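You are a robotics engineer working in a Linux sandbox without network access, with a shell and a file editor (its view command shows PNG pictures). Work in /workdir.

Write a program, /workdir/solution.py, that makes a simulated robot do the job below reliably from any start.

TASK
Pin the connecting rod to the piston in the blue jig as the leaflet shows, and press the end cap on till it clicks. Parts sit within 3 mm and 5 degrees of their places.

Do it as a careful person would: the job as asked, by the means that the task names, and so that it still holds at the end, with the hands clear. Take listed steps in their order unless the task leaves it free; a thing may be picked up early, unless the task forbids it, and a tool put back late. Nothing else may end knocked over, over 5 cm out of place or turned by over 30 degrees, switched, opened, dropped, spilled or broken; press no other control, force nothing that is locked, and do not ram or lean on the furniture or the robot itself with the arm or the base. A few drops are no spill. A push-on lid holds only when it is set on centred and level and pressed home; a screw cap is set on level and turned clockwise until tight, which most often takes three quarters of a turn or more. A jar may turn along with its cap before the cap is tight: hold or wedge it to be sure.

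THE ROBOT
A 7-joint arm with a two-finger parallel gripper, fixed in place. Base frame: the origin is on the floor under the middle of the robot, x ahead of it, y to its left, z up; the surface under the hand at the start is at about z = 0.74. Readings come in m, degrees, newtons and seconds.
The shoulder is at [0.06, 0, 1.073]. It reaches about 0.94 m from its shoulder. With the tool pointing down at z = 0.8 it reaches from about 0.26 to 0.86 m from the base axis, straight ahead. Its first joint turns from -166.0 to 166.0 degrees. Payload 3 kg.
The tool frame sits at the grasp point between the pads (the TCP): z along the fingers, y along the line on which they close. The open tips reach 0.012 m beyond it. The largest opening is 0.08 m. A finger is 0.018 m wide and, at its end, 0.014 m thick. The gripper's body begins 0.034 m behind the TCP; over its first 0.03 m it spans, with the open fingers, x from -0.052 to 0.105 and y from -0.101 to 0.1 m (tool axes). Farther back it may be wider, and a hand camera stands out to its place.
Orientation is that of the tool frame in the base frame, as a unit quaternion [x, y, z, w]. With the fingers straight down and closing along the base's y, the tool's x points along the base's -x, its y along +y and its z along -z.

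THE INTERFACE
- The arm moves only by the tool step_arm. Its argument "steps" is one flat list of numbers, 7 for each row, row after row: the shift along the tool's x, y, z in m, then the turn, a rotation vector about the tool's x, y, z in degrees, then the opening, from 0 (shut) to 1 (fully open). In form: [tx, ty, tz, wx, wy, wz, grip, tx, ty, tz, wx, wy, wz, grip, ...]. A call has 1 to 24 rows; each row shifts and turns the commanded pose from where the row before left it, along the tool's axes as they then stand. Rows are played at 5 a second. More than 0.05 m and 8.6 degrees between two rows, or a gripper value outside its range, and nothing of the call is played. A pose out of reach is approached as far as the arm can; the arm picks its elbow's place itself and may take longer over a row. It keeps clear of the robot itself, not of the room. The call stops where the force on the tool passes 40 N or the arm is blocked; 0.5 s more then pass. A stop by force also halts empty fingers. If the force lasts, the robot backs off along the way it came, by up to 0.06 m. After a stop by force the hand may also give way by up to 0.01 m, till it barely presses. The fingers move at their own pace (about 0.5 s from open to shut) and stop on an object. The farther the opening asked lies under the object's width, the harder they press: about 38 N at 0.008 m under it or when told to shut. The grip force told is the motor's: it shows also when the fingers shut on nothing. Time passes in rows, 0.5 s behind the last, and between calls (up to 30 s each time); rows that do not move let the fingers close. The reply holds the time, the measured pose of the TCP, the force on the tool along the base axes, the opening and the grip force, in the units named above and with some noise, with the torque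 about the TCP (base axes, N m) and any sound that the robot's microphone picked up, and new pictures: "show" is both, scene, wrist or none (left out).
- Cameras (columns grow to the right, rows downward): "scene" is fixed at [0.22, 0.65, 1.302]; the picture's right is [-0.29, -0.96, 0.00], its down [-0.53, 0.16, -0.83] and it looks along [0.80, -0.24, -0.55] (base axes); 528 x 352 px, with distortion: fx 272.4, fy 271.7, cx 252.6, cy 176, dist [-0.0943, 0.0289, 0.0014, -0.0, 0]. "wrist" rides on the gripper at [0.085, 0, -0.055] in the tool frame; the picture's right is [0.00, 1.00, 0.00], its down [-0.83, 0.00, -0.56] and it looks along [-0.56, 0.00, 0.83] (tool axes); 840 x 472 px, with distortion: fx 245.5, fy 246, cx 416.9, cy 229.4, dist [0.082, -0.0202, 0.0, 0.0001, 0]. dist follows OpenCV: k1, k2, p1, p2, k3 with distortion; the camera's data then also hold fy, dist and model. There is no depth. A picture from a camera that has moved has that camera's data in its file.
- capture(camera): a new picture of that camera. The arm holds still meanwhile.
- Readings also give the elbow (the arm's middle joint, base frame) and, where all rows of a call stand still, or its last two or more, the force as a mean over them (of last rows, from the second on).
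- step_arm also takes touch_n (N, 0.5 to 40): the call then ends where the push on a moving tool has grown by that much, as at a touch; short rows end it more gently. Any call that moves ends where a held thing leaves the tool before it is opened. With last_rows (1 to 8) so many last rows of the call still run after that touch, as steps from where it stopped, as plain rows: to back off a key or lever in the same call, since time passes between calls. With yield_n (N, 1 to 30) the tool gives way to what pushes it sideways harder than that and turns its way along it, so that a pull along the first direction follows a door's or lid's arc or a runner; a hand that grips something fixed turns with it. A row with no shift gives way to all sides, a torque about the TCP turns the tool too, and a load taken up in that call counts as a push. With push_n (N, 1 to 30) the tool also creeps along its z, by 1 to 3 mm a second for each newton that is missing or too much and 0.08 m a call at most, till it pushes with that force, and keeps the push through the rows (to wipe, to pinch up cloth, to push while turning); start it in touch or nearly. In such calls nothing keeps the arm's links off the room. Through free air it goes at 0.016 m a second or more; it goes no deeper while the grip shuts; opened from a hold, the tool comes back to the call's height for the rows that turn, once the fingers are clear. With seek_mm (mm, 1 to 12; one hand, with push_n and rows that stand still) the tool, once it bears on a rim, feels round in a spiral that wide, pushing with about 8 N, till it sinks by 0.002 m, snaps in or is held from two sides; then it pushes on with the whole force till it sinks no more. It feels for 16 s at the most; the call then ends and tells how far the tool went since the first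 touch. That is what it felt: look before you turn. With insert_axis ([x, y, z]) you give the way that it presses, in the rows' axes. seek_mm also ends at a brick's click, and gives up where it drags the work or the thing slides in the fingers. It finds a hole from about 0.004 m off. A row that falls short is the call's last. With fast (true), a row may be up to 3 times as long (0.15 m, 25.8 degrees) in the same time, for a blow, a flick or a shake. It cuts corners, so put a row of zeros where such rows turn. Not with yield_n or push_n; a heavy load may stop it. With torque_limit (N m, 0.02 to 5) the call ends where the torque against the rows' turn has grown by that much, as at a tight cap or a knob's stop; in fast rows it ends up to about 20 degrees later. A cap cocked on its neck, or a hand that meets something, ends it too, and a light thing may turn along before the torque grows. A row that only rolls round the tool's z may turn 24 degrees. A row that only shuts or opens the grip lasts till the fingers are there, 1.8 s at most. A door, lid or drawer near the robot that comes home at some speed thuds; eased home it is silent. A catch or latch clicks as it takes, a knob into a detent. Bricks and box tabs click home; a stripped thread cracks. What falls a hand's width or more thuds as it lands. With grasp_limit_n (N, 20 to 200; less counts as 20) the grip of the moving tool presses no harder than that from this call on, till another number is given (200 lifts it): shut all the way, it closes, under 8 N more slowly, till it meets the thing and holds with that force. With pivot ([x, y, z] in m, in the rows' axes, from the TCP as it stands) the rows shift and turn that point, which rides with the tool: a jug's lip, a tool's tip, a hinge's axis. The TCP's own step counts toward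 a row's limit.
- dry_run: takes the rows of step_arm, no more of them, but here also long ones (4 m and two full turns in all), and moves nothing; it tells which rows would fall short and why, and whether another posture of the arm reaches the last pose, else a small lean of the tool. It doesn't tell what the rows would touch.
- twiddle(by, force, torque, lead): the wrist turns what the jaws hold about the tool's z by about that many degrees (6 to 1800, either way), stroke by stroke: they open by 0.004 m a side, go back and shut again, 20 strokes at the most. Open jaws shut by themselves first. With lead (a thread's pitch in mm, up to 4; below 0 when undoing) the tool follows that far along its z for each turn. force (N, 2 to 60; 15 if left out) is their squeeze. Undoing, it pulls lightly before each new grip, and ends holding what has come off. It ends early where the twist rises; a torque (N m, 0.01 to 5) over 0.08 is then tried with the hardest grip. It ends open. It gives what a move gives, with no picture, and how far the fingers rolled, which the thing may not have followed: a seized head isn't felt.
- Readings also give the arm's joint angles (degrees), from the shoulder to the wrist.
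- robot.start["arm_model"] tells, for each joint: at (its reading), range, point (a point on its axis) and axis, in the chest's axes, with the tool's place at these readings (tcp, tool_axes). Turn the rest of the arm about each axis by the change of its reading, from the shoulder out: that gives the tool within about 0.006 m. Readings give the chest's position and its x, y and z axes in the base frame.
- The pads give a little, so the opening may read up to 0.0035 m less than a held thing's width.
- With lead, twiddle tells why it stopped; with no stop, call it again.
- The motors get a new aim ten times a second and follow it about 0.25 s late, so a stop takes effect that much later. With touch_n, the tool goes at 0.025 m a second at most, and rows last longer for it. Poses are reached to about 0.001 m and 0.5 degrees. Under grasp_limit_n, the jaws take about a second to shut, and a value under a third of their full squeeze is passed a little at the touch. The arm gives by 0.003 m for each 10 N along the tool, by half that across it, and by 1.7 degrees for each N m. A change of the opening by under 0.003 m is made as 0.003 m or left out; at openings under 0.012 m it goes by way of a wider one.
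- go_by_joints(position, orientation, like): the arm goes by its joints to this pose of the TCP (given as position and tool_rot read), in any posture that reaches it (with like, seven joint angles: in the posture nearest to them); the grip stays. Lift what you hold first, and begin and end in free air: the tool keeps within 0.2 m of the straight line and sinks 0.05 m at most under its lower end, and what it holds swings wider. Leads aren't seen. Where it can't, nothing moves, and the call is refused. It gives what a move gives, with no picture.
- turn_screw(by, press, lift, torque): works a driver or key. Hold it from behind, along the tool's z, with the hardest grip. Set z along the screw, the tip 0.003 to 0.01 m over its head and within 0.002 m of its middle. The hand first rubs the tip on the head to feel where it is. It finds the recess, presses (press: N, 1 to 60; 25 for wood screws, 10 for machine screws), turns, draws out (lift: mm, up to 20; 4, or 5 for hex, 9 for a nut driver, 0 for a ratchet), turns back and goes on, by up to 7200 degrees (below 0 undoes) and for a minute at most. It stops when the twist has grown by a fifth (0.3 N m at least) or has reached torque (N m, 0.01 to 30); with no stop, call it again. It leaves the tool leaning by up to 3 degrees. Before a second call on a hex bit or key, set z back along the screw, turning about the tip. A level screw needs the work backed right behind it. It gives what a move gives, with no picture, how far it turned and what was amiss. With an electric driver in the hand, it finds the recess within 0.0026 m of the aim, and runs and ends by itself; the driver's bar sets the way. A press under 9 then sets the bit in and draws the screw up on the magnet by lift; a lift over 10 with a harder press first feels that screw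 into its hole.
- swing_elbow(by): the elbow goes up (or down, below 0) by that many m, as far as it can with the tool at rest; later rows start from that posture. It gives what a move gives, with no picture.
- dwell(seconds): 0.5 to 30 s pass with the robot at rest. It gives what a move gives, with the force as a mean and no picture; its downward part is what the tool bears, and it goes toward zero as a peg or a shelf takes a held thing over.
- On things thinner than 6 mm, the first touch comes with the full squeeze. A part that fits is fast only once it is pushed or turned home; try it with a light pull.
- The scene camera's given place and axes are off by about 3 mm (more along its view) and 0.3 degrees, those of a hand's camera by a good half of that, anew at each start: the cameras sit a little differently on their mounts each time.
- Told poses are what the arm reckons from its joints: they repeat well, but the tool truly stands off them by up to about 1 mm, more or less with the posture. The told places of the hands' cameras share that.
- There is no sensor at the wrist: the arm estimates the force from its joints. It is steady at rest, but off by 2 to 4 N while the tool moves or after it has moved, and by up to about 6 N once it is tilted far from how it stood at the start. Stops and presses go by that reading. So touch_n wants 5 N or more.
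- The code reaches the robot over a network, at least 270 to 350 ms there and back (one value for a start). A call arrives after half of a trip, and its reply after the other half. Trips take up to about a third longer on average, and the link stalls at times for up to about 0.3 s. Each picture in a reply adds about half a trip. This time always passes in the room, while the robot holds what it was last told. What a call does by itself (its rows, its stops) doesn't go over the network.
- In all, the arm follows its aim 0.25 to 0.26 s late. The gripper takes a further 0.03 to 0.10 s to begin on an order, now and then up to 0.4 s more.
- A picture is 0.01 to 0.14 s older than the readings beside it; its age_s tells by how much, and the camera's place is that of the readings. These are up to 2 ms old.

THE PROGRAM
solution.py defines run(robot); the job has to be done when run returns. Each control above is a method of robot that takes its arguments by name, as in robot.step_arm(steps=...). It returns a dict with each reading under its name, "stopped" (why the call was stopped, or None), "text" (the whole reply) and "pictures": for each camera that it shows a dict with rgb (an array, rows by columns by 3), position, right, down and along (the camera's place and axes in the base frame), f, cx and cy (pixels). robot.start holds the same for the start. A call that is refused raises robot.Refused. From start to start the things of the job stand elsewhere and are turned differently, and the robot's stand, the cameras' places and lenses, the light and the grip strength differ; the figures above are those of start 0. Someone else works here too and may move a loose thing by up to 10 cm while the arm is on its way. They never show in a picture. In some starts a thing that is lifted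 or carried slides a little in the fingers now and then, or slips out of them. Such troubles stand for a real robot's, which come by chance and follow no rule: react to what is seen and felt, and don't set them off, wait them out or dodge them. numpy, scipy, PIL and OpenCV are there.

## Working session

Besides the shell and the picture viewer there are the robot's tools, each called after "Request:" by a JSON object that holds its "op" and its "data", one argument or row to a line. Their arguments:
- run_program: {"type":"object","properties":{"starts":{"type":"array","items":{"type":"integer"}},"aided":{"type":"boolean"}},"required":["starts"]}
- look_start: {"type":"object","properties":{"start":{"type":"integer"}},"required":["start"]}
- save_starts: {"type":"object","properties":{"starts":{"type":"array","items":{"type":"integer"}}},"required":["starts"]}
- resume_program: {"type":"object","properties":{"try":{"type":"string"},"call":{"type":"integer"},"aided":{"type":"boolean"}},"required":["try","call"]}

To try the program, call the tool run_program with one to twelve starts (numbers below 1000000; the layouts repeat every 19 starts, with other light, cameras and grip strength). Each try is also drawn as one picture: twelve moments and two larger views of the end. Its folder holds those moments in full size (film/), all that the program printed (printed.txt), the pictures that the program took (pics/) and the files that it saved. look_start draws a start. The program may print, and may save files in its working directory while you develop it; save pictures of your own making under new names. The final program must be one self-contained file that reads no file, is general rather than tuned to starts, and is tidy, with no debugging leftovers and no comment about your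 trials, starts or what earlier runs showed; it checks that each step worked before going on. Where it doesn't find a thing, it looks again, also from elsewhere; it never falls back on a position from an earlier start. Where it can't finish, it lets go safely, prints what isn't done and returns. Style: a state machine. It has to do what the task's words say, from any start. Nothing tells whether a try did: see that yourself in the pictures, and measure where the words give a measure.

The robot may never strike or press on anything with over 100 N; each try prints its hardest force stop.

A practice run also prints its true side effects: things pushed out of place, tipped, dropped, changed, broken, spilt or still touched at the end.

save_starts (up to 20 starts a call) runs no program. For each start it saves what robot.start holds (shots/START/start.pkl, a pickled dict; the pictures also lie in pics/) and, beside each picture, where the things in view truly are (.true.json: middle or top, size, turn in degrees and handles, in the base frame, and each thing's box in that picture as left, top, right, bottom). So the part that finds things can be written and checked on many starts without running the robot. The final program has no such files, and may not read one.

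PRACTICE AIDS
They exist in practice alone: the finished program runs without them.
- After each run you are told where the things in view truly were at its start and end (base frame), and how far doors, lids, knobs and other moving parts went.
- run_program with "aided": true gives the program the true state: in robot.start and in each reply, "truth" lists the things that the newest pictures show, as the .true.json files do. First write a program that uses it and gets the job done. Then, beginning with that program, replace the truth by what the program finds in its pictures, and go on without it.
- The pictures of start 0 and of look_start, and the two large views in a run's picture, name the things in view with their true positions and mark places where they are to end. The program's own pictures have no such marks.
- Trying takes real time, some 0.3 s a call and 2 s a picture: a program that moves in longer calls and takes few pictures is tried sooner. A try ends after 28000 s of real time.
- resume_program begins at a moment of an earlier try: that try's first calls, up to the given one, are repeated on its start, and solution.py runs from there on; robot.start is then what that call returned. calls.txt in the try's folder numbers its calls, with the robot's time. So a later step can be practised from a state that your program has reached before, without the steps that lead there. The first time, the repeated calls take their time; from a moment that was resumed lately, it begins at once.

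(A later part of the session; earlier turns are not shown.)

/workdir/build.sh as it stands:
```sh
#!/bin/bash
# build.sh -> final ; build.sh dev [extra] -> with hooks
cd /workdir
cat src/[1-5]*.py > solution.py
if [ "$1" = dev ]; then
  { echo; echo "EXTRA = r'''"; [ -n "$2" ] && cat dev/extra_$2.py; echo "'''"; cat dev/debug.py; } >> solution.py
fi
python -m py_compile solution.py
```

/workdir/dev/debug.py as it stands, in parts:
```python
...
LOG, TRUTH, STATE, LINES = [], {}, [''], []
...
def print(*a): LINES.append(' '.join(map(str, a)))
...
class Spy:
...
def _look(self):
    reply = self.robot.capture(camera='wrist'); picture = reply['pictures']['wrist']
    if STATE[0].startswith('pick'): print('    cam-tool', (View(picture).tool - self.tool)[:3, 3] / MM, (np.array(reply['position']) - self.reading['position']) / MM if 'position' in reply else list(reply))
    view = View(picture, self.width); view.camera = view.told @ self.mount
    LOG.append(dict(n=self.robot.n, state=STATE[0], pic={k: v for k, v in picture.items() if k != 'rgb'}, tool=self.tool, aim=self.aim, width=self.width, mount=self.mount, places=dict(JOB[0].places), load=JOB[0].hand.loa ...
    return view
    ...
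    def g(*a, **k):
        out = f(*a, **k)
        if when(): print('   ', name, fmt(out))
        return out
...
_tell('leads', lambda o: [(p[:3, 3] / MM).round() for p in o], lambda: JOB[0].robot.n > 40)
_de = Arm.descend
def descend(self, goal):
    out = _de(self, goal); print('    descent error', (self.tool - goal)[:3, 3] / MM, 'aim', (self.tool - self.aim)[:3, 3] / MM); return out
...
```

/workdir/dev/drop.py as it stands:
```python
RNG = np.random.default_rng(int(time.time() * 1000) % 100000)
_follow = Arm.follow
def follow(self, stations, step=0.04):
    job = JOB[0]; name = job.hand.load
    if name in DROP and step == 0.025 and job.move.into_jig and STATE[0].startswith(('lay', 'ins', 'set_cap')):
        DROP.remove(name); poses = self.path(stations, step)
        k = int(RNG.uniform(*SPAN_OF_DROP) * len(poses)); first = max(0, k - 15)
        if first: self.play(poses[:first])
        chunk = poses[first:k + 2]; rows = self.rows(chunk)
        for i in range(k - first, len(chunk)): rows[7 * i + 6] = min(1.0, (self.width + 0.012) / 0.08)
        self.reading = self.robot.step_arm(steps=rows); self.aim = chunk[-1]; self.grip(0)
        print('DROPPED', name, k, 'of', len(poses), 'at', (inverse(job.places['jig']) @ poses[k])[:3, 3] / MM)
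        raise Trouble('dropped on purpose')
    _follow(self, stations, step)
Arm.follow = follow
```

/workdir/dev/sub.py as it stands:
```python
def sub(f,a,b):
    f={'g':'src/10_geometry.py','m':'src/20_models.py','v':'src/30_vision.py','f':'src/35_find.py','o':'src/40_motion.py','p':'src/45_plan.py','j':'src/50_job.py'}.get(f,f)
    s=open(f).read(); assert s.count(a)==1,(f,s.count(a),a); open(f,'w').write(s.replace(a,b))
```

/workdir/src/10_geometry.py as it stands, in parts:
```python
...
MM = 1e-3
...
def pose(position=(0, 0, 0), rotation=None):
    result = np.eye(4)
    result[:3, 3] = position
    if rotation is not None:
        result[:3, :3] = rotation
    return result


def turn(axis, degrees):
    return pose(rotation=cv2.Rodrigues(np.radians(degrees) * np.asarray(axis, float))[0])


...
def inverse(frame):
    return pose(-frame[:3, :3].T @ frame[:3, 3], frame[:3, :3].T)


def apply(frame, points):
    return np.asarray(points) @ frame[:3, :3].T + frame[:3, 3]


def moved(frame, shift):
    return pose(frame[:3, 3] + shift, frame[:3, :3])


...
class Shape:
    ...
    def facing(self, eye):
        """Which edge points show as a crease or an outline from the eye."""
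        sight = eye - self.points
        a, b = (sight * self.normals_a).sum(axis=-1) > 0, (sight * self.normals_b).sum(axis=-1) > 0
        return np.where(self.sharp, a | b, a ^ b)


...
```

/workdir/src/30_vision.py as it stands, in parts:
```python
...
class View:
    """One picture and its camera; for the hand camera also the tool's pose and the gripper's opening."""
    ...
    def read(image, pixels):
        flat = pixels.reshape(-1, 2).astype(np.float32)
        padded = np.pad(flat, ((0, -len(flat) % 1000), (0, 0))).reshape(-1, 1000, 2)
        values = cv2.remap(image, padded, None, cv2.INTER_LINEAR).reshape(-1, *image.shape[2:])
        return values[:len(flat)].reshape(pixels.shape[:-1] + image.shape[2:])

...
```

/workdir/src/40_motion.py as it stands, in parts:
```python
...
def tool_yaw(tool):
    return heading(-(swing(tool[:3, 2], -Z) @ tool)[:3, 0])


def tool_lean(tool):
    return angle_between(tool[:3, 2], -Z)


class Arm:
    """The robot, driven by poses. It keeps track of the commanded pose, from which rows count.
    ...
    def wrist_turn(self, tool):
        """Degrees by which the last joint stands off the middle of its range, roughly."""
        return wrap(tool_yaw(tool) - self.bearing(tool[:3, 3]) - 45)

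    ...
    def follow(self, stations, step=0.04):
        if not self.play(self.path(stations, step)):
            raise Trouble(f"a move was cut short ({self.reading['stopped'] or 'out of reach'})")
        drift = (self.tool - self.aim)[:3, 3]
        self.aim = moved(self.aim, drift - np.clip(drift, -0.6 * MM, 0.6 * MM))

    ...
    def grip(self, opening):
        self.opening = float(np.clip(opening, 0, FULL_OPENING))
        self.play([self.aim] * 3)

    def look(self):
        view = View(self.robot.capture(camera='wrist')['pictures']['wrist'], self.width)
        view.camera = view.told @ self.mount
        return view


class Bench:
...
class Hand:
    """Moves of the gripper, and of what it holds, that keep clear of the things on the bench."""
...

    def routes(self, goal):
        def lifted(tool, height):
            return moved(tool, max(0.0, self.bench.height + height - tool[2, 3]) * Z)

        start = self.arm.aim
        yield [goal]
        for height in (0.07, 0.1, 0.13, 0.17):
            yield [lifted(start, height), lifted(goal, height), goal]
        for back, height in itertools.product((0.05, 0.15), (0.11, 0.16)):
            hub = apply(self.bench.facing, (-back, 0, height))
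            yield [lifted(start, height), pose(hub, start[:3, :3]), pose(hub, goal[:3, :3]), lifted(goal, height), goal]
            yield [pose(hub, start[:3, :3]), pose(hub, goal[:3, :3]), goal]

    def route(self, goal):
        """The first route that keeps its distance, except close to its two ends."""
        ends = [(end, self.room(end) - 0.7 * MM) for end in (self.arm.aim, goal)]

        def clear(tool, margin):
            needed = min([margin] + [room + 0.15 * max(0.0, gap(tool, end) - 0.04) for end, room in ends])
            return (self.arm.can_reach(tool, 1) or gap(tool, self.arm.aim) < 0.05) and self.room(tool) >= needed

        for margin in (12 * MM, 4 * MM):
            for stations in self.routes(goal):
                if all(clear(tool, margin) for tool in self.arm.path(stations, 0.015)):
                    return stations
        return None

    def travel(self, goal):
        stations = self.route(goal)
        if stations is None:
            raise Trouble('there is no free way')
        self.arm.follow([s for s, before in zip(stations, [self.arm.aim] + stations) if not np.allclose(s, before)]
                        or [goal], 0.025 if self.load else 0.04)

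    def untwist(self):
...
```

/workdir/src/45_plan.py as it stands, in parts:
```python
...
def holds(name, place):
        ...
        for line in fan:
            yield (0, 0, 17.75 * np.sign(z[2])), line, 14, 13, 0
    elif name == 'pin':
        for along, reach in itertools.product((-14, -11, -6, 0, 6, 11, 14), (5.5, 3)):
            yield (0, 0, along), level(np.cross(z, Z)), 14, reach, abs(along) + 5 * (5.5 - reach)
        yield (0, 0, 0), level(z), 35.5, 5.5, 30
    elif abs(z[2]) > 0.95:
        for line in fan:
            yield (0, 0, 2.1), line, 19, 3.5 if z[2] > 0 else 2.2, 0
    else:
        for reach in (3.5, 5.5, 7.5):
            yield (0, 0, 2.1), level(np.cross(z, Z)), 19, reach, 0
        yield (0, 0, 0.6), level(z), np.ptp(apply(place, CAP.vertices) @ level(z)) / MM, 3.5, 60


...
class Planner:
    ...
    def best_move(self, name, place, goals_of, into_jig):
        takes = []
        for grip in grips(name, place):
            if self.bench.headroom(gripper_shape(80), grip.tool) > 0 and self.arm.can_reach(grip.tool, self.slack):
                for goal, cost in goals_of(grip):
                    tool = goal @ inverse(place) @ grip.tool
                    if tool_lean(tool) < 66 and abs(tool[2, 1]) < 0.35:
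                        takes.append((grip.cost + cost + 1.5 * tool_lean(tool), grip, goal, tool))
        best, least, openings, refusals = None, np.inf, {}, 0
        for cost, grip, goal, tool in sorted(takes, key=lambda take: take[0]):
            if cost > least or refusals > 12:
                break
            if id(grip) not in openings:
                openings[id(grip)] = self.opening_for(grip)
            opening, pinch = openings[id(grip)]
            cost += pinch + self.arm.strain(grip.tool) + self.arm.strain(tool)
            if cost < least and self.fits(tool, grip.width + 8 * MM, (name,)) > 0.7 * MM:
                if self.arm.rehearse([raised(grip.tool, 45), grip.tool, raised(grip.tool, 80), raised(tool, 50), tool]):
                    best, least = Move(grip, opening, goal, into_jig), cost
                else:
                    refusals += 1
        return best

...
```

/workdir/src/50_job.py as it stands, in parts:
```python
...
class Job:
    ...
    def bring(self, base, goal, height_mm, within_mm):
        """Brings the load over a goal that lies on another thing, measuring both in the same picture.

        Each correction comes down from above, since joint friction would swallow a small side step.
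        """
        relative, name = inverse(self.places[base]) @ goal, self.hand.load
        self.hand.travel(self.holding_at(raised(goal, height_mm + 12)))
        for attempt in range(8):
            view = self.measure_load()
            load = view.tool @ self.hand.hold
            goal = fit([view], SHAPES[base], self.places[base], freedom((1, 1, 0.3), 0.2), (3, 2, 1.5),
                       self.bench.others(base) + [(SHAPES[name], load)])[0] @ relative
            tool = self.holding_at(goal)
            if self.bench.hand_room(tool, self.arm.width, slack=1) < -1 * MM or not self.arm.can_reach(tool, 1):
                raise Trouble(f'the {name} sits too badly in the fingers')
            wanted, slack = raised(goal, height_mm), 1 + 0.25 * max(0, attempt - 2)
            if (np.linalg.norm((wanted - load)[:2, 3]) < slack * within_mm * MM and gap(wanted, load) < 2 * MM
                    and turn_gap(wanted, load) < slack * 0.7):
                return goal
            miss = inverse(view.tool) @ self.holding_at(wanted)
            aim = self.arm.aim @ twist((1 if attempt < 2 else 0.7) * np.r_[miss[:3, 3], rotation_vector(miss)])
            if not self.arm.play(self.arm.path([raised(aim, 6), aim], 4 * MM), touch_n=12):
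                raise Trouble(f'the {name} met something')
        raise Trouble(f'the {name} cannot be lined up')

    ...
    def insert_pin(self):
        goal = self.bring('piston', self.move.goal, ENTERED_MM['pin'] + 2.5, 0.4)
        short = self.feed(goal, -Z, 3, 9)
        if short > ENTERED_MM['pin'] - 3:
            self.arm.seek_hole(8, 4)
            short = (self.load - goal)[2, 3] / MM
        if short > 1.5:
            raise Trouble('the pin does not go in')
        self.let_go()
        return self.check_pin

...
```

View /workdir/pics/a.png

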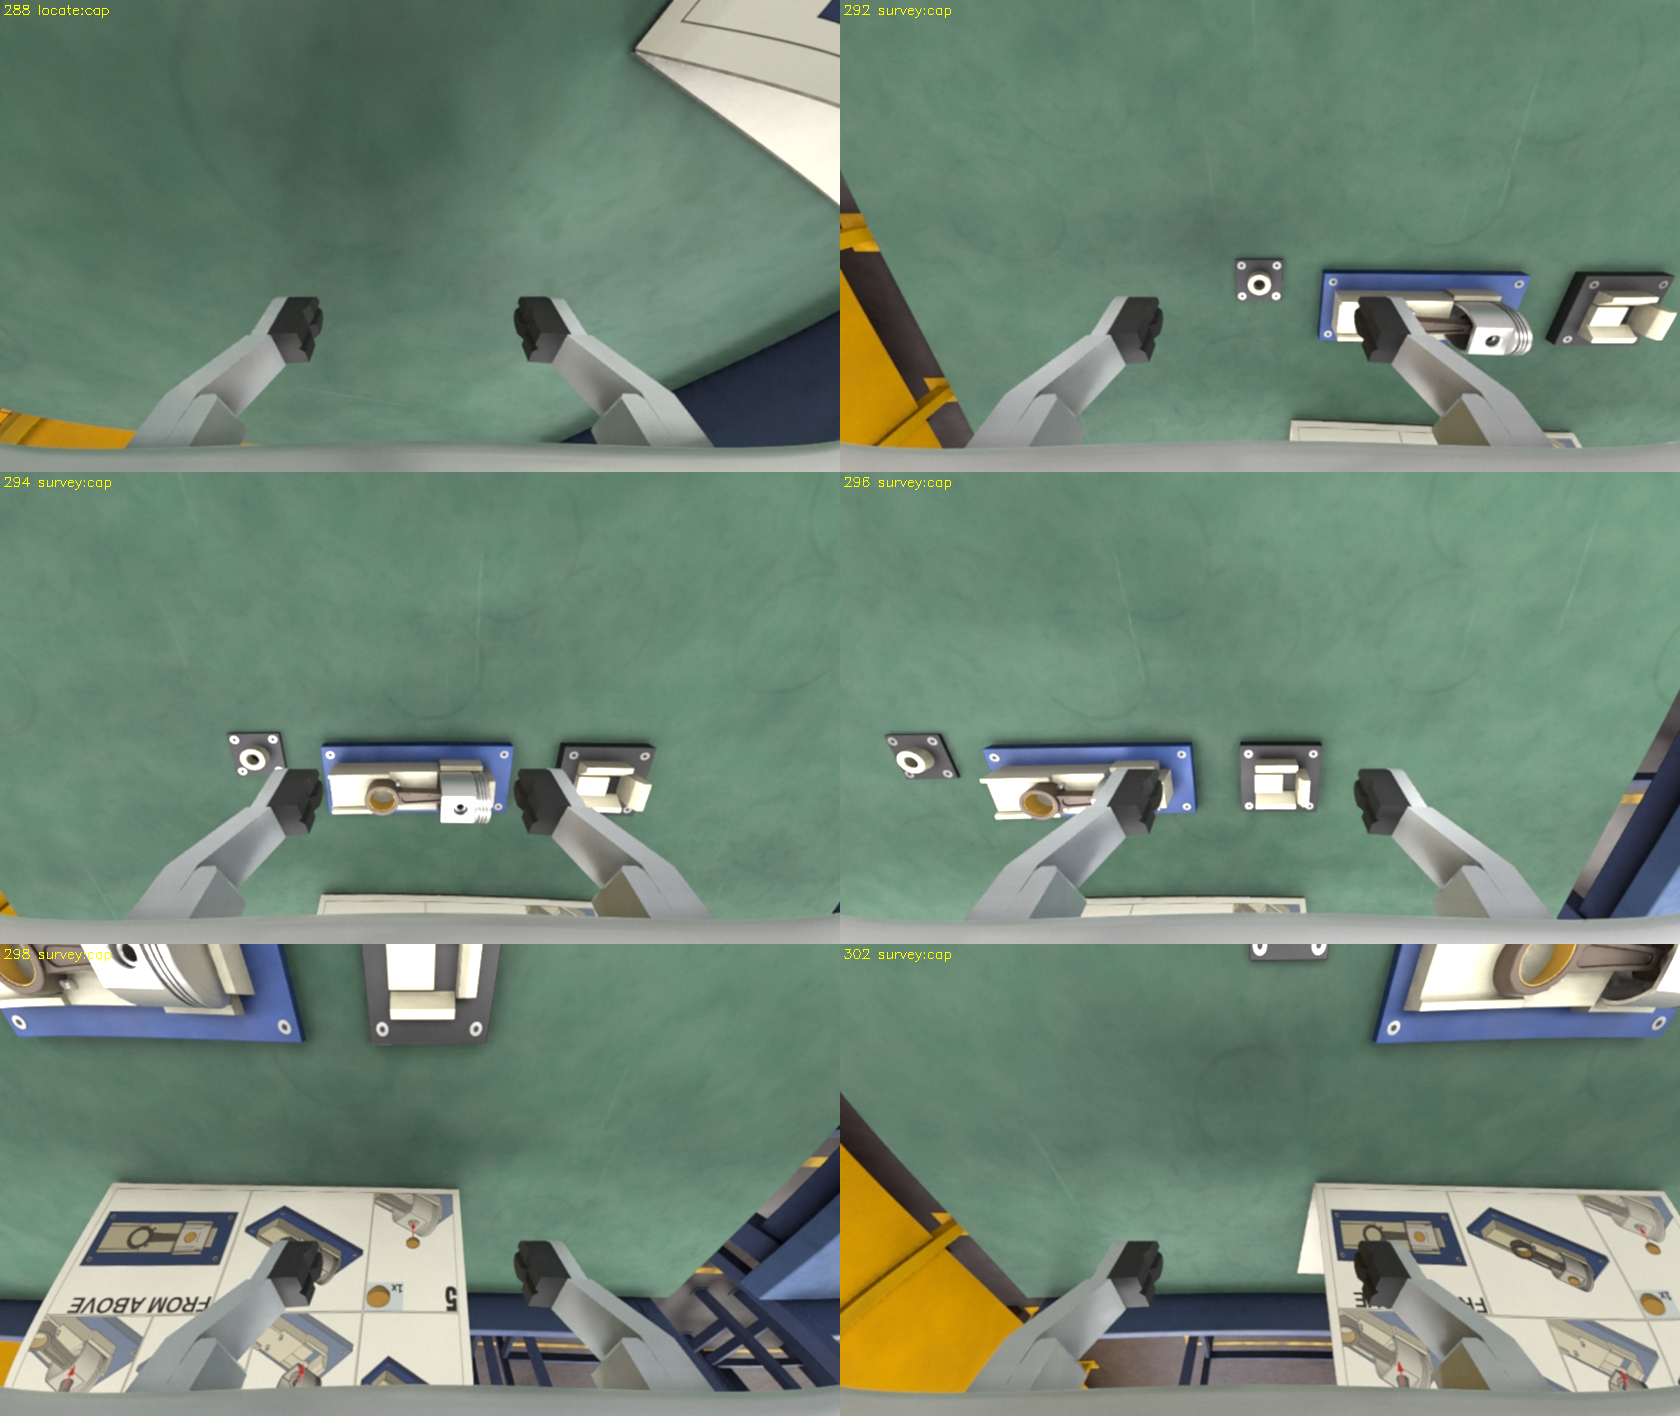

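```bash
cd /workdir && cat > /tmp/e.py <<'EOF'
exec(open('dev/sub.py').read())
s=open('src/40_motion.py').read()
a=s.index('    def routes(self, goal):'); b=s.index('    def route(self, goal):')
s=s[:a]+'''    def routes(self, goal):
        """Ways to a goal, low ones first: straight, or drawn back toward the robot, where there is room to turn."""
        def station(tool, back=0.0):
            return moved(tool, max(0.0, self.bench.height + height - tool[2, 3]) * Z - back * self.bench.facing[:3, 0])

        start = self.arm.aim
        yield [goal]
        for height in (0.05, 0.075, 0.1, 0.13, 0.17):
            ways = [[]] + [[station(start, back)] for back in (0.05, 0.1)] + [[station(goal, 0.07)]]
            for back in (0.05, 0.15):
                hub = apply(self.bench.facing, (-back, 0, height))
                near, far = (station(tool, max(0.0, (tool[:3, 3] - hub) @ self.bench.facing[:3, 0]))
                             for tool in (start, goal))
                ways += [[near, far], [near, pose(hub, start[:3, :3]), pose(hub, goal[:3, :3]), far]]
            for way in ways:
                yield [station(start), *way, station(goal), goal]

'''+s[b:]
open('src/40_motion.py','w').write(s)
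sub('o',"""        for margin in (12 * MM, 4 * MM):
            for stations in self.routes(goal):
                if all(""","""        for margin in (12 * MM, 4 * MM):
            for way in self.routes(goal):
                stations = [tool for tool, before in zip(way, [self.arm.aim] + way) if not np.allclose(tool, before)]
                if all(""")
sub('o',"""                    return stations
        return None""","""                    return stations or [goal]
        return None""")
sub('o',"""        self.arm.follow([s for s, before in zip(stations, [self.arm.aim] + stations) if not np.allclose(s, before)]
                        or [goal], 0.025 if self.load else 0.04)
""","""        self.arm.follow(stations, 0.025 if self.load else 0.04)
""")
sub('o',"""        view.camera = view.told @ self.mount
        return view
""","""        view.camera = view.told @ self.mount
        self.offset = (self.offset + view.tool[:3, 3] - self.reading['position']) / 2
        return view
""")
sub('dev/debug.py',"""    if STATE[0].startswith('pick'): print('    cam-tool', (View(picture).tool - self.tool)[:3, 3] / MM, (np.array(reply['position']) - self.reading['position']) / MM if 'position' in reply else list(reply))
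""","")
sub('dev/debug.py',"""view.camera = view.told @ self.mount
""","""view.camera = view.told @ self.mount
    self.offset = (self.offset + view.tool[:3, 3] - self.reading['position']) / 2
""")
sub('dev/debug.py',"""_de = Arm.descend
""","""_tr = Hand.travel
def travel(self, goal):
    if self.load: print('    route', [(apply(inverse(self.bench.facing), s[:3, 3]) / MM).round().tolist() + [round(tool_yaw(s))] for s in [self.arm.aim] + (self.route(goal) or [])])
    _tr(self, goal)
Hand.travel = travel
_de = Arm.descend
""")
sub('j',"self.arm.width, slack=1) < -1 * MM","self.arm.width, slack=1) < -2 * MM")
sub('j',"        if short > 1.5:\n","        if short > 2.5:\n")
sub('p',"takes.append((grip.cost + cost + 1.5 * tool_lean(tool), grip, goal, tool))","""cost += 1.5 * tool_lean(tool) + abs(self.arm.wrist_turn(tool) - self.arm.wrist_turn(grip.tool)) / 20
                        takes.append((grip.cost + cost, grip, goal, tool))""")
EOF
python /tmp/e.py; ./build.sh dev; awk '/locate:cap/{f=1} f' runs/019_start14/trace.txt | grep -v "cam-tool" | cut -c1-200 | grep -v "^\[check_last\|piston q\|pin_end\|off seat" | head -90
```

```text
[locate:cap] #225 t=432.2
    recognise_again [array([0.7 , 1.25, 0.91]), array([0.7 , 1.25, 0.91])]
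     cap [766.84  -5.85 743.71] tilt 0.1 yaw 2 err [-0.16  0.15 -1.29] 0
[choose_grip:cap] #229 t=437.4
    move JIG open 41 w 19 pick yaw/lean -90 0 goal [635.3  179.79 814.01] 90 0
[pick:cap] #230 t=437.4
    sight [0.79 1.35 1.01]
    descent error [-0.39  0.21  0.12] aim [0.02 1.21 0.87]
[lift:cap] #237 t=452.5
    held #239 q 0.8 at [0.61 0.1  9.46] change [ 0.02  0.1  -0.13  0.08 -0.08 -0.  ] w 17.5
[set_cap:cap] #239 t=454.4
    #240 t=457.3 {} STOP stopped in row 8: the held thing left the tool; the commanded pose is now the measured one [0.74, 0.0323, 0.8143] [0.6, -1.2, 0.3] 0.0 
set_cap: a move was cut short (stopped in row 8: the held thing left the tool; the commanded pose is now the measured one)
[recover:cap] #240 t=457.3
[check_pin:cap] #243 t=462.6
[locate:cap] #247 t=467.5
    recognise_again [array([0.69, 1.25, 0.91]), array([0.69, 1.25, 0.91])]
     cap [742.35  32.87 744.82] tilt 0.1 yaw -3 err [-0.65 -0.13 -0.18] 0
[choose_grip:cap] #251 t=472.8
    move JIG open 41 w 19 pick yaw/lean -90 0 goal [635.61 179.85 813.83] 90 0
[pick:cap] #252 t=472.8
    sight [0.82 1.38 1.04]
    descent error [-0.36 -0.21 -0.93] aim [-0.23  0.19 -0.03]
[lift:cap] #259 t=487.5
    held #261 q 0.81 at [-0.28  0.04  8.99] change [-0.54  0.04 -0.49  0.05 -0.39 -0.  ] w 17.7
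[set_cap:cap] #261 t=489.3
    held #264 q 0.6 at [-0.23  0.11  8.94] change [ 0.05  0.07 -0.05  0.08  0.04  0.  ] w 17.7 | vs seat [ 0.74  0.7  19.02  0.93  0.48 86.7 ]
    held #266 q 0.62 at [-0.33  0.1   8.69] change [-0.1  -0.01 -0.25  0.06 -1.48  0.  ] w 17.7 | vs seat [-0.05 -0.5   7.74 -0.23 -0.66 87.19]
set_cap: the cap sits too badly in the fingers
[recover:cap] #266 t=501.0
[set_aside:cap] #267 t=503.4
    held #270 q 0.75 at [-0.38  0.06  9.06] change [-0.05 -0.04  0.37 -0.1   1.44 -0.  ] w 17.7
    #272 t=514.7 {'touch_n': 6} STOP stopped in row 7: touch [0.7427, 0.0342, 0.7537] [0.9, 1.5, 1.4] 0.0177 
    short 0.69
[check_pin:cap] #275 t=520.1
[locate:cap] #279 t=526.3
    recognise_again [array([0.7 , 1.25, 0.91]), array([0.71, 1.27, 0.92])]
     cap [742.59  33.15 744.95] tilt 0.1 yaw -1 err [-0.41  0.15 -0.05] 0
[choose_grip:cap] #283 t=531.5
    move JIG open 41 w 19 pick yaw/lean -90 0 goal [635.37 179.77 813.85] 90 0
[pick:cap] #284 t=531.5
    sight [0.79 1.35 1.  ]
    descent error [-0.33 -0.26  0.54] aim [-0.21  0.15  0.78]
[lift:cap] #291 t=546.1
    held #293 q 0.77 at [-0.03 -0.01 10.72] change [-0.11 -0.   -0.18  0.   -0.26  0.  ] w 17.4
[set_cap:cap] #293 t=548.0
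    #294 t=550.7 {} STOP stopped in row 6: the held thing left the tool; the commanded pose is now the measured one [0.7264, 0.0567, 0.8132] [-0.3, -1.0, -0.2] 0.0 
set_cap: a move was cut short (stopped in row 6: the held thing left the tool; the commanded pose is now the measured one)
[recover:cap] #294 t=550.7
[check_pin:cap] #297 t=555.9
[locate:cap] #301 t=561.2
    recognise_again [array([0.08, 0.08, 0.  ]), array([0.11, 0.11, 0.  ])]
    leads [array([697.,  23., 744.])]
     cap [696.87  22.58 744.38] tilt 0.5 yaw 123 err [-0.13 -0.42 -0.62] 0
[locate:cap] #305 t=566.3
    recognise_again [array([0.72, 1.26, 0.92]), array([0.72, 1.26, 0.92])]
     cap [696.57  22.73 744.78] tilt 0.1 yaw 0 err [-0.43 -0.27 -0.22] 0
[choose_grip:cap] #309 t=571.9
    move JIG open 41 w 19 pick yaw/lean -30 0 goal [635.39 179.81 813.91] 90 0
[pick:cap] #310 t=571.9
    sight [0.78 1.28 0.95]
    descent error [ 0.78 -0.55  0.1 ] aim [ 0.03 -0.01 -0.32]
[lift:cap] #317 t=584.6
    held #319 q 0.79 at [-0.13  0.09  9.95] change [-0.84  0.08 -0.74  0.04 -0.62 -0.  ] w 17.7
[set_cap:cap] #319 t=586.4
    held #321 q 0.7 at [0.05 0.22 9.82] change [ 0.18  0.14 -0.13  0.06 -0.62  0.  ] w 17.7 | vs seat [ 0.13  0.5  17.73  0.39  0.27 30.34]
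    held #323 q 0.71 at [0.1  0.27 9.79] change [ 0.05  0.04 -0.03  0.05  0.71  0.  ] w 17.7 | vs seat [-0.6  -0.21  7.49  0.79  1.82 29.82]
    held #325 q 0.71 at [-0.1   0.17 10.1 ] change [-0.21 -0.1   0.3  -0.13  0.55  0.  ] w 17.7 | vs seat [ 0.73 -0.01  6.44  1.13  1.53 30.21]
    held #327 q 0.59 at [-0.1   0.22 10.02] change [ 0.    0.04 -0.08  0.04 -0.4  -0.  ] w 17.7 | vs seat [-0.03 -0.01  7.28  0.51  0.61 30.23]
    #328 t=602.5 {'touch_n': 6}   [0.6355, 0.1802, 0.8134] [1.1, -0.4, 3.6] 0.0177 
    short -0.05
[check_cap:cap] #331 t=607.8
    colour_shares [0.84 0.  ]
[press_cap:cap] #335 t=612.8
    #338 t=623.9 {'touch_n': 25} STOP stopped in row 24: touch [0.6356, 0.1791, 0.8202] [-0.6, -1.7, 4.9] 0.0 {'heard': 'snap'}
[check_cap:cap] #340 t=627.8
    colour_shares [0.85 0.  ]
[finish:] #344 t=632.7
Done: the rod is pinned to the piston and the end cap is home.
```

```bash
cd /workdir && python - <<'EOF'
exec(open('dev/sub.py').read())
sub('p',"line, 19, 3.5 if z[2] > 0 else 2.2, 0","line, 19, 3.2 if z[2] > 0 else 2.2, 0")
EOF
grep -H "^     cap \[" runs/01[89]_start*/trace.txt | grep " 1.97\| 2.28"; grep -h "^     cap \[" runs/019_start16/trace.txt; cat > dev/extra_d2.py <<'EOF'
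DROP = ['cap', 'cap', 'pin']; SPAN_OF_DROP = (0.3, 0.9)
EOF
cat dev/drop.py >> dev/extra_d2.py; ./build.sh dev d2
```

```text
runs/019_start13/trace.txt:     cap [786.82 -84.73 746.97] tilt 156.5 yaw -25 err [-0.18 -1.73  1.97] 0
runs/019_start14/trace.txt:     cap [766.72  -6.   747.28] tilt 179.9 yaw 1 err [-0.28  0.    2.28] 0
     cap [678.49  47.33 744.25] tilt 0.5 yaw 116 err [-1.51 -0.67 -0.75] 0
     cap [678.54  47.65 744.61] tilt 0.1 yaw 2 err [-1.46 -0.35 -0.39] 0
     cap [675.91  54.54 744.27] tilt 0.0 yaw 2 err [-1.09 -0.46 -0.73] 0
```

Request:
{"op": "run_program", "data": {
  "starts": [13,15,17,18,5,8],
  "aided": true
}}

```text
start 13: the program ran to its end; ended at 571 s after 310 calls; force stops 0; side effects: none; picture: runs/020_start13/film.png
truly, at the start (base frame, m): piston middle [0.484, 0.171, 0.765], turned 144.0 degrees; connecting rod middle [0.715, 0.204, 0.748], turned -37.0 degrees; piston pin middle [0.485, -0.057, 0.758], turned -61.0 degrees; end cap middle [0.787, -0.083, 0.745], turned 90.0 degrees
truly, at the end (base frame, m): piston middle [0.585, 0.185, 0.78], turned -90.0 degrees; connecting rod middle [0.585, 0.132, 0.779], turned -90.0 degrees; end cap middle [0.585, 0.18, 0.803], turned -167.0 degrees; leaflet middle [0.894, 0.193, 0.873], turned -92.0 degrees
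survey lay_piston lay_rod slide_rod insert_pin recover set_aside set_aside insert_pin set_cap recover set_aside set_cap recover set_cap press_cap
peak MB 374 cpu 100
DROPPED pin 5 of 12 at [-59.64  45.1   91.63]
insert_pin: dropped on purpose
DROPPED cap 9 of 21 at [-171.58  -84.77   56.53]
set_cap: dropped on purpose
DROPPED cap 10 of 12 at [47.14 -0.1  90.  ]
set_cap: dropped on purpose
Done: the rod is pinned to the piston and the end cap is home.

start 15: the program ran to its end; ended at 713 s after 369 calls; force stops 0; side effects: none; picture: runs/020_start15/film.png
truly, at the start (base frame, m): piston middle [0.595, 0.357, 0.765], turned 179.0 degrees; connecting rod middle [0.795, 0.187, 0.748], turned 155.0 degrees; piston pin middle [0.532, 0.061, 0.758], turned -158.0 degrees; end cap middle [0.647, -0.191, 0.745], turned -25.0 degrees
truly, at the end (base frame, m): piston middle [0.686, 0.135, 0.78], turned -90.0 degrees; connecting rod middle [0.685, 0.082, 0.779], turned -90.0 degrees; end cap middle [0.686, 0.13, 0.802], turned 55.0 degrees; leaflet middle [1.002, 0.083, 0.873], turned -92.0 degrees
survey lay_piston recover set_aside lay_piston lay_rod slide_rod insert_pin recover set_aside set_aside insert_pin set_cap recover set_aside set_cap recover set_cap press_cap
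peak MB 374 cpu 118
lay_piston: a move was cut short (stopped in row 6: the held thing left the tool; the commanded pose is now the measured one)
DROPPED pin 7 of 13 at [17.45 90.26 92.84]
insert_pin: dropped on purpose
DROPPED cap 9 of 15 at [-43.97  10.4   79.69]
set_cap: dropped on purpose
DROPPED cap 8 of 10 at [48.08 -0.54 92.44]
set_cap: dropped on purpose
Done: the rod is pinned to the piston and the end cap is home.

start 17: the program ran to its end; ended at 617 s after 318 calls; force stops 0; side effects: none; picture: runs/020_start17/film.png
truly, at the start (base frame, m): piston middle [0.712, 0.178, 0.765], turned 36.0 degrees; connecting rod middle [0.686, 0.006, 0.748], turned 100.0 degrees; piston pin middle [0.485, 0.083, 0.758], turned 137.0 degrees; end cap middle [0.498, 0.195, 0.745], turned -30.0 degrees
truly, at the end (base frame, m): piston middle [0.586, 0.185, 0.78], turned -90.0 degrees; connecting rod middle [0.585, 0.132, 0.779], turned -90.0 degrees; end cap middle [0.586, 0.18, 0.802], turned 112.0 degrees; leaflet middle [0.86, 0.179, 0.873], turned -91.0 degrees
survey lay_piston lay_rod slide_rod insert_pin recover set_aside recover set_aside insert_pin set_cap recover set_cap recover set_cap recover set_cap press_cap
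peak MB 374 cpu 107
DROPPED pin 6 of 13 at [-13.53  93.7   85.04]
insert_pin: dropped on purpose
lift: a move was cut short (stopped in row 5: the held thing left the tool; the commanded pose is now the measured one)
DROPPED cap 8 of 14 at [47.83 69.39 91.63]
set_cap: dropped on purpose
DROPPED cap 6 of 16 at [48.34 69.99 76.42]
set_cap: dropped on purpose
set_cap: a move was cut short (stopped in row 10: the held thing left the tool; the commanded pose is now the measured one)
Done: the rod is pinned to the piston and the end cap is home.

start 18: the program ran to its end; ended at 530 s after 278 calls; force stops 0; side effects: none; picture: runs/020_start18/film.png
truly, at the start (base frame, m): piston middle [0.666, 0.084, 0.765], turned -87.0 degrees; connecting rod middle [0.705, 0.224, 0.748], turned -17.0 degrees; piston pin middle [0.417, 0.208, 0.758], turned -121.0 degrees; end cap middle [0.481, 0.097, 0.745], turned -60.0 degrees
truly, at the end (base frame, m): piston middle [0.585, 0.235, 0.78], turned -90.0 degrees; connecting rod middle [0.585, 0.182, 0.779], turned -90.0 degrees; end cap middle [0.585, 0.23, 0.802], turned -114.0 degrees; leaflet middle [0.89, 0.269, 0.873], turned -89.0 degrees
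survey lay_piston lay_rod slide_rod insert_pin recover insert_pin set_cap recover survey set_cap recover set_aside set_cap press_cap
peak MB 374 cpu 89
DROPPED pin 2 of 8 at [35.51 96.44 87.4 ]
insert_pin: dropped on purpose
DROPPED cap 7 of 11 at [46.63 46.53 91.18]
set_cap: dropped on purpose
DROPPED cap 10 of 13 at [45.22 23.99 87.04]
set_cap: dropped on purpose
Done: the rod is pinned to the piston and the end cap is home.

start 5: the program ran to its end; ended at 1086 s after 529 calls; force stops 0; side effects: none; picture: runs/020_start5/film.png
truly, at the start (base frame, m): piston middle [0.738, 0.239, 0.765], turned -18.0 degrees; connecting rod middle [0.429, 0.115, 0.748], turned 142.0 degrees; piston pin middle [0.476, -0.001, 0.758], turned -50.0 degrees; end cap middle [0.415, -0.08, 0.745], turned 172.0 degrees
truly, at the end (base frame, m): piston middle [0.585, 0.185, 0.78], turned -90.0 degrees; connecting rod middle [0.585, 0.131, 0.779], turned -90.0 degrees; end cap middle [0.585, 0.18, 0.802], turned -39.0 degrees; leaflet middle [0.884, 0.222, 0.873], turned -87.0 degrees
survey lay_piston lay_rod slide_rod insert_pin recover survey insert_pin recover survey set_aside survey lay_piston survey lay_rod slide_rod recover lay_rod slide_rod recover insert_pin set_cap recover set_cap recover set_cap press_cap
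peak MB 374 cpu 284
DROPPED pin 5 of 10 at [-12.97  35.91  96.44]
insert_pin: dropped on purpose
insert_pin: a move was cut short (stopped in row 9: the held thing left the tool; the commanded pose is now the measured one)
lift: a move was cut short (stopped in row 4: the held thing left the tool; the commanded pose is now the measured one)
    held #368 q 0.73 at [-38.92   0.28   9.71] SLID [-2.97  0.18 -0.08  0.06 -2.36 -0.29] w 15.7 | vs seat [-41.8    0.27  19.39  -0.1    2.58   0.27]
lift: a move was cut short (stopped in row 5: the held thing left the tool; the commanded pose is now the measured one)
DROPPED cap 6 of 14 at [-73.35  78.66  71.76]
set_cap: dropped on purpose
DROPPED cap 10 of 13 at [47.03 23.53 91.53]
set_cap: dropped on purpose
Done: the rod is pinned to the piston and the end cap is home.

start 8: the program ran to its end; ended at 638 s after 340 calls; force stops 0; side effects: none; picture: runs/020_start8/film.png
truly, at the start (base frame, m): piston middle [0.781, 0.096, 0.765], turned 49.0 degrees; connecting rod middle [0.854, -0.042, 0.748], turned -42.0 degrees; piston pin middle [0.768, 0.205, 0.758], turned -89.0 degrees; end cap middle [0.755, 0.129, 0.745], turned 155.0 degrees
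truly, at the end (base frame, m): piston middle [0.685, 0.185, 0.78], turned -90.0 degrees; connecting rod middle [0.494, 0.132, 0.756], turned -72.0 degrees; piston pin middle [0.768, 0.205, 0.758], turned -89.0 degrees; end cap middle [0.755, 0.129, 0.745], turned 155.0 degrees; leaflet middle [1.031, 0.128, 0.873], turned -92.0 degrees
survey lay_piston lay_rod recover survey recover set_aside set_aside set_aside set_aside set_aside set_aside set_aside set_aside
peak MB 374 cpu 137
    held #72 q 0.68 at [-34.74  -0.48  11.26] SLID [ -2.9   -0.31 -10.37  -1.57 -23.5    0.25] w 16.2
lay_rod: a move was cut short (stopped in row 3: the held thing left the tool; the commanded pose is now the measured one)
pick: the fingers did not close on the rod
    held #152 q 0.84 at [29.06  0.1   9.16] SLID [-0.28  0.06  0.96  0.3  19.96 -0.1 ] w 9.2 | vs seat [-26.46  14.54  48.7   65.94  65.83  50.74]
    held #154 q 0.87 at [29.68  0.17  7.87] SLID [ 0.62  0.07 -1.29  0.25 21.39  0.74] w 9.2
Not done: the rod slid into the piston, the pin dropped through both, the end cap pressed home.
```

```bash
cd /workdir && cat > dev/tr.sh <<'EOF'
#!/bin/bash
# tr.sh run from_pattern [lines]
awk -v p="$2" '$0~p{f=1} f' runs/$1/trace.txt | grep -v "^\[check_last\|piston q\|descent err\|^    sight\|^\[recover" | sed 's/array(\[\([^]]*\)\])/(\1)/g; s/; the commanded pose is now the measured one//; s/  */ /g' | cut -c1-190 | head -${3:-70}
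EOF
chmod +x dev/tr.sh; dev/tr.sh 020_start8 'lift:rod' 105
```

```text
[lift:rod] #70 t=154.5
 held #72 q 0.68 at [-34.74 -0.48 11.26] SLID [ -2.9 -0.31 -10.37 -1.57 -23.5 0.25] w 16.2
[lay_rod:rod] #72 t=156.4
 route [[174.0, -178.0, 56.0, -42], [174.0, -178.0, 75.0, -42], [-50.0, -178.0, 75.0, -42], [-50.0, -48.0, 76.0, -90], [3.0, -48.0, 76.0, -90]]
 #74 t=164.3 {} STOP stopped in row 3: the held thing left the tool [0.6844, 0.0857, 0.817] [-0.6, 0.7, 0.3] 0.0 
lay_rod: a move was cut short (stopped in row 3: the held thing left the tool)
[check_piston:rod] #77 t=169.7
 off seat [ 0.02 0.28 0.18 -0.17 -0.84 0.07] -> locate
[locate:rod] #81 t=176.1
 recognise_again [( 0. , -0.08, 0. ), (0.38, 0.34, 0. ), (0.28, 0.35, 0.28)]
 leads [(563., 101., 756.)]
 cpu 6.7
 rod [597.24 80.79 757.26] tilt 1.5 yaw -30 err [-40.76 5.79 -17.74] 87
[locate:rod] #85 t=183.1
 recognise_again [(0.23, 0.22, 0.07), (0.22, 0.24, 0.07)]
 leads []
[locate:rod] #89 t=195.1
[survey:rod] #89 t=195.1
[find_parts:rod] #109 t=233.3
 leads [(675., 66., 789.)]
 leads [(754., 128., 744.)]
 leads [(768., 204., 758.)]
 cpu 48.1
 rod [640.27 72.76 772.05] tilt 27.4 yaw 169 err [ 2.27 -2.24 -2.95] 87
 pin [767.99 204.09 757.88] tilt 0.2 yaw -7 err [-0.01 -0.91 -0.12] 0
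 cap [754.49 128.34 745.05] tilt 0.9 yaw -180 err [-0.51 -0.66 0.05] 0
[locate:rod] #109 t=233.3
 recognise_again [(0.34, 0.71, 0.4 ), (0.37, 0.37, 0. ), (0.42, 0.66, 0.42)]
 rod [639.05 73.39 774.95] tilt 27.3 yaw 169 err [ 1.05 -1.61 -0.05] 87
[choose_grip:rod] #113 t=269.4
 move JIG open 38 w 16 pick yaw/lean -14 16 goal [683.32 121.15 792.79] -92 12
[pick:rod] #116 t=269.4
pick: the fingers did not close on the rod
[check_piston:rod] #126 t=290.4
 off seat [-0.28 0.36 0.03 -0.12 -0.26 -0.32] -> locate
[locate:rod] #130 t=295.0
 recognise_again [(0.34, 0.72, 0.41), (0.42, 0.39, 0. ), (0.48, 0.75, 0.48)]
 rod [710.07 57.55 790.95] tilt 91.1 yaw -12 err [ 72.07 -16.45 15.95] 89
[choose_grip:rod] #134 t=299.8
 move aside open 32 w 10 pick yaw/lean 168 0 goal [489.18 181.98 761.25] 112 0
[pick:rod] #135 t=299.8
[locate:rod] #138 t=311.1
 recognise_again [(0.36, 0.64, 0.36), (0.5 , 0.18, 0. ), (0.58, 0.98, 0.67)]
 rod [632.76 74.69 799.25] tilt 88.5 yaw 167 err [-5.24 0.69 24.25] 89
[choose_grip:rod] #142 t=319.1
 move aside open 32 w 10 pick yaw/lean 167 0 goal [495.69 123.73 767.06] 107 0
[pick:rod] #143 t=319.1
[lift:rod] #150 t=337.0
 held #152 q 0.84 at [29.06 0.1 9.16] SLID [-0.28 0.06 0.96 0.3 19.96 -0.1 ] w 9.2 | vs seat [-26.46 14.54 48.7 65.94 65.83 50.74]
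[set_aside:rod] #152 t=338.9
 route [[-41.0, -60.0, 98.0, 167], [-186.0, -14.0, 58.0, 107]]
 held #154 q 0.87 at [29.68 0.17 7.87] SLID [ 0.62 0.07 -1.29 0.25 21.39 0.74] w 9.2
 #156 t=347.3 {'touch_n': 6} STOP stopped in row 6: touch [0.4994, 0.1115, 0.7837] [-0.9, 0.5, -2.1] 0.0092 
 short -1.47
[check_piston:rod] #159 t=352.7 [-65.7, 43.8, 63.4, 139.7, -2.4, 34.9, -110.3]
 off seat [ 0.06 0.51 0.06 -0.14 -0.89 -0.01] -> locate
[locate:rod] #163 t=359.5
 recognise_again [(0.38, 0.74, 0.43), (0.61, 1. , 0.73)]
 rod [493.23 132.38 754.51] tilt 90.5 yaw 107 err [ 0.23 -0.62 -1.49] 90
[choose_grip:rod] #167 t=364.5
 move aside open 32 w 10 pick yaw/lean 107 0 goal [495.67 123.74 762.34] 107 0
[pick:rod] #168 t=364.5
[lift:rod] #175 t=379.6
 held #177 q 0.78 at [29.53 0.11 1.05] change [ 0.17 0.39 0.2 0.74 -1.95 0.4 ] w 9.8
[set_aside:rod] #177 t=381.5
 route [[-188.0, -10.0, 54.0, 107], [-187.0, -9.0, 42.0, 107]]
 held #179 q 0.83 at [29.32 0.07 1.34] change [-0.21 -0.04 0.29 0.28 -0.34 0.01] w 9.8
 #181 t=387.6 {'touch_n': 6} STOP stopped in row 6: touch [0.4969, 0.124, 0.7628] [-0.2, 1.9, 0.8] 0.0098 
 short 0.59
[check_piston:rod] #184 t=393.1
 off seat [ 0.06 0.35 0.07 -0.08 -1.16 -0.04] -> locate
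[locate:rod] #188 t=399.0
 recognise_again [(0.59, 1.04, 0.72), (0.57, 1. , 0.7 )]
 rod [493.95 133.56 755.59] tilt 90.2 yaw 108 err [-0.05 -0.44 -0.41] 90
[choose_grip:rod] #192 t=403.8
 move aside open 32 w 10 pick yaw/lean 108 0 goal [495.67 123.7 761.05] 107 0
[pick:rod] #193 t=403.8
[lift:rod] #200 t=418.9
 held #202 q 0.86 at [30.36 0.27 1.23] change [ 0.39 -0.23 -0.17 -0.36 -0.35 -0.3 ] w 9.7
[set_aside:rod] #202 t=420.8
 route [[-188.0, -9.0, 54.0, 108], [-187.0, -9.0, 41.0, 107]]
 held #204 q 0.76 at [30.26 0.31 1.29] change [-0.1 0.04 0.06 -0.48 -0.07 0.01] w 9.8
 #206 t=427.2 {'touch_n': 6} STOP stopped in row 7: touch [0.4967, 0.125, 0.761] [0.4, 0.3, 0.5] 0.0098 
 short 0.11
[check_piston:rod] #209 t=432.7
 off seat [-0.24 0.5 0.43 -0.14 -0.57 -0.05] -> locate
[locate:rod] #213 t=438.4
 recognise_again [(0.65, 1.09, 0.77), (0.6 , 1.05, 0.73)]
 rod [494.31 133.27 755.9 ] tilt 91.2 yaw 108 err [ 0.31 0.27 -0.1 ] 90
[choose_grip:rod] #217 t=443.2
 move aside open 32 w 10 pick yaw/lean 107 0 goal [495.69 123.71 761.01] 107 0
[pick:rod] #218 t=443.2
[lift:rod] #225 t=458.3
 held #227 q 0.86 at [29.42 0.2 1.3 ] change [ 0.27 -0.22 -0.19 0.46 -0.21 -0.4 ] w 9.8
[set_aside:rod] #227 t=460.2
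 route [[-187.0, -9.0, 55.0, 107], [-187.0, -10.0, 41.0, 107]]
 held #229 q 0.8 at [29.04 0.21 1.85] change [-0.38 0.01 0.55 -0.87 -0.5 0.02] w 9.8
 #231 t=466.2 {'touch_n': 6} STOP stopped in row 6: touch [0.4974, 0.1231, 0.761] [-0.2, 1.3, 0.2] 0.0098 
 short -0.4
[check_piston:rod] #234 t=471.8
 off seat [-0.07 0.45 0.16 -0.08 -0.49 -0.04] -> locate
[locate:rod] #238 t=477.6
 recognise_again [(0.65, 1.1 , 0.78), (0.65, 1.1 , 0.78)]
 rod [494.64 132.23 755.88] tilt 91.1 yaw 108 err [-0.36 -0.77 -0.12] 90
[choose_grip:rod] #242 t=482.5
```

```bash
cd /workdir && dev/tr.sh 020_start5 'DROPPED pin' 150 | grep -v "^ held\|^ route\|^\[choose\|^\[pick\|^\[lift\|^ short\|^ #" | head -75; python - <<'EOF'
import re,glob
rows={}
for f in glob.glob('/workdir/runs/0[12][089]_start*/trace.txt'):
    t=open(f).read()
    for m in re.finditer(r'\[locate:(\w+)\] #(\d+).*\n    recognise_again (.*)\n(?:    cpu.*\n)?     \w+ \[.*err \[(.*)\]',t):
        a=[[float(x) for x in g.split(',')] for g in re.findall(r'array\(\[(.*?)\]\)',m[3])]
        a=[x for x in a if x[2]>0.4]
        if a: rows.setdefault(m[1],[]).append((max(a,key=lambda x:x[1])[2],round(sum(float(x)**2 for x in m[4].split())**.5),f.split('/')[3][1:]+'#'+m[2]))
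for k,v in rows.items(): print(k,len(v),sorted(v)[:7],'BAD',[x for x in v if x[1]>3])
EOF
```

```text
DROPPED pin 5 of 10 at [-12.97 35.91 96.44]
insert_pin: dropped on purpose
[check_rod:pin] #108 t=228.7
 off seat [ 0.04 0.5 0.5 0.84 -0.22 0.69] -> locate
[locate:pin] #112 t=234.0
 recognise_again [(0.26, 0.08, 0. ), (0.47, 0.37, 0. ), (0.21, 0.28, 0.21)]
 leads []
[locate:pin] #116 t=240.7
[survey:pin] #116 t=240.7
[find_parts:pin] #136 t=279.7
 leads [(416., -80., 744.)]
 leads [(543., 106., 770.)]
 cpu 27.2
 pin [543.22 106.46 770.46] tilt 0.2 yaw -11 err [ 1.22 -1.54 0.46] 0
 cap [415.89 -79.88 744.85] tilt 0.0 yaw 1 err [ 0.89 0.12 -0.15] 0
[locate:pin] #136 t=279.7
 recognise_again [(0.7 , 0.84, 0.7 ), (0.39, 0.43, 0.39), (0.7 , 0.84, 0.7 )]
 pin [542.74 106.83 770.51] tilt 0.3 yaw -5 err [ 0.74 -1.17 0.51] 0
 move JIG open 36 w 14 pick yaw/lean 0 0 goal [585.82 179.22 819.23] 90 0
[insert_pin:pin] #151 t=329.6
insert_pin: a move was cut short (stopped in row 9: the held thing left the tool)
[check_rod:pin] #155 t=338.4
 off seat [ 0.32 0.54 0.66 0.96 -0.25 0.74] -> locate
[locate:pin] #159 t=342.0
 recognise_again [(0.21, 0.21, 0. ), (0.26, 0.26, 0. )]
 leads [(473., 107., 748.)]
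 pin [473.39 106.86 747.5 ] tilt 90.3 yaw -150 err [ 0.39 -1.14 0.5 ] 90
[locate:pin] #163 t=347.3
 recognise_again [(0.02, 0.02, 0. ), (0.04, 0.04, 0. )]
 leads []
[locate:pin] #167 t=355.3
[survey:pin] #167 t=355.3
[find_parts:pin] #187 t=393.5
 leads [(415., -80., 745.)]
 leads [(425., 43., 747.)]
 cpu 31.6
 pin [424.95 42.7 746.91] tilt 89.8 yaw 59 err [ 0.95 -0.3 -0.09] 90
 cap [415.49 -80.16 745.28] tilt 0.1 yaw 84 err [ 0.49 -0.16 0.28] 0
[locate:pin] #187 t=393.5
 recognise_again [(0.56, 1.08, 0.74), (0.56, 1.08, 0.74)]
 pin [424.39 41.98 747.88] tilt 90.1 yaw -137 err [ 0.39 -1.02 0.88] 90
 move aside open 36 w 14 pick yaw/lean 61 32 goal [392.09 141.18 764.43] 112 58
[set_aside:pin] #201 t=449.5
[check_rod:pin] #209 t=466.4 [129.9, 70.4, -63.5, 149.2, 29.1, 42.1, -78.4]
 off seat [ 0.32 0.54 0.66 0.96 -0.25 0.74] -> check_piston
[check_piston:rod] #213 t=474.2 [83.0, 56.6, -67.7, 112.4, 63.3, 59.7, -34.1]
 off seat [ 0.42 -1.95 0.2 -0.1 3.66 0.24] -> locate
[locate:piston] #217 t=478.8 [83.2, 56.7, -67.8, 112.5, 63.5, 59.7, -34.2]
 recognise_again [(0.39, 0.36, 0. ), (0.34, 0.11, 0. ), (0.21, 0.44, 0.18)]
 leads []
 cpu 13.4
[locate:piston] #221 t=482.8 [82.2, 57.7, -66.1, 111.5, 64.2, 58.9, -34.3]
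[survey:piston] #221 t=482.8 [82.2, 57.7, -66.1, 111.5, 64.2, 58.9, -34.3]
[find_parts:piston] #241 t=532.7 [83.7, 54.8, -72.6, 124.2, 66.6, 58.0, -117.6]
 leads [(588., 183., 785.), (226., 227., 774.)]
 leads [(200., -7., 746.)]
 leads [(420., -80., 745.)]
 leads [(396., 127., 760.), (567., -82., 748.)]
 cpu 54.1
 piston [587.66 188.12 784.98] tilt 0.6 yaw 90 err [2.66 3.12 4.98] 0
 rod [195.5 -46.95 746.14] tilt 2.1 yaw -96 err [-389.5 -178.95 -32.86] 0
 pin [396.46 127.44 760.43] tilt 0.5 yaw 4 err [1.46 1.44 2.43] 0
 cap [419.55 -80.33 745.76] tilt 0.0 yaw -1 err [ 4.55 -0.33 0.76] 0
[locate:piston] #241 t=532.7 [83.7, 54.8, -72.6, 124.2, 66.6, 58.0, -117.6]
 recognise_again [(0.71, 0.96, 0.71), (0.7 , 0.95, 0.7 ), (0.4 , 0.65, 0.4 )]
 cpu 8.3
 piston [586.21 184.36 780.69] tilt 0.6 yaw 90 err [ 1.21 -0.64 0.69] 0
[find_circlip:piston] #247 t=575.2
 circlip_sign -0.77
 piston [586.21 184.36 780.69] tilt 0.6 yaw 90 err [ 1.21 -0.64 0.69] 0
 move JIG open 76 w 54 pick yaw/lean 90 1 goal [585.81 184.37 783.73] 90 0
[lay_piston:piston] #259 t=601.7
[check_piston:piston] #267 t=616.0
 circlip_sign -0.85
 off seat [-0.82 -0.01 -0.02 -0.35 -0.35 0.04] -> locate
piston 29 [(0.69, 1, '20_start5#22'), (0.76, 0, '19_start14#22'), (0.78, 1, '18_start4#73'), (0.78, 1, '19_start14#78'), (0.79, 1, '18_start11#22'), (0.79, 1, '19_start2#22'), (0.8, 1, '18_start2#22')] BAD []
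rod 50 [(0.42, 2, '20_start8#109'), (0.48, 76, '20_start8#130'), (0.52, 3, '19_start13#124'), (0.58, 1, '18_start2#84'), (0.64, 1, '18_start2#354'), (0.66, 1, '18_start2#118'), (0.66, 2, '18_start2#228')] BAD [(0.48, 76, '20_start8#130'), (0.67, 25, '20_start8#138')]
pin 34 [(0.62, 1, '20_start13#166'), (0.63, 1, '19_start2#84'), (0.64, 1, '18_start3#118'), (0.65, 0, '18_start11#86'), (0.65, 1, '19_start13#179'), (0.65, 1, '19_start3#99'), (0.65, 1, '20_start17#186')] BAD []
cap 37 [(0.85, 1, '20_start17#214'), (0.88, 1, '20_start13#219'), (0.89, 1, '20_start13#274'), (0.89, 2, '19_start13#206'), (0.89, 2, '19_start13#235'), (0.9, 1, '19_start2#113'), (0.91, 1, '19_start14#225')] BAD []
```

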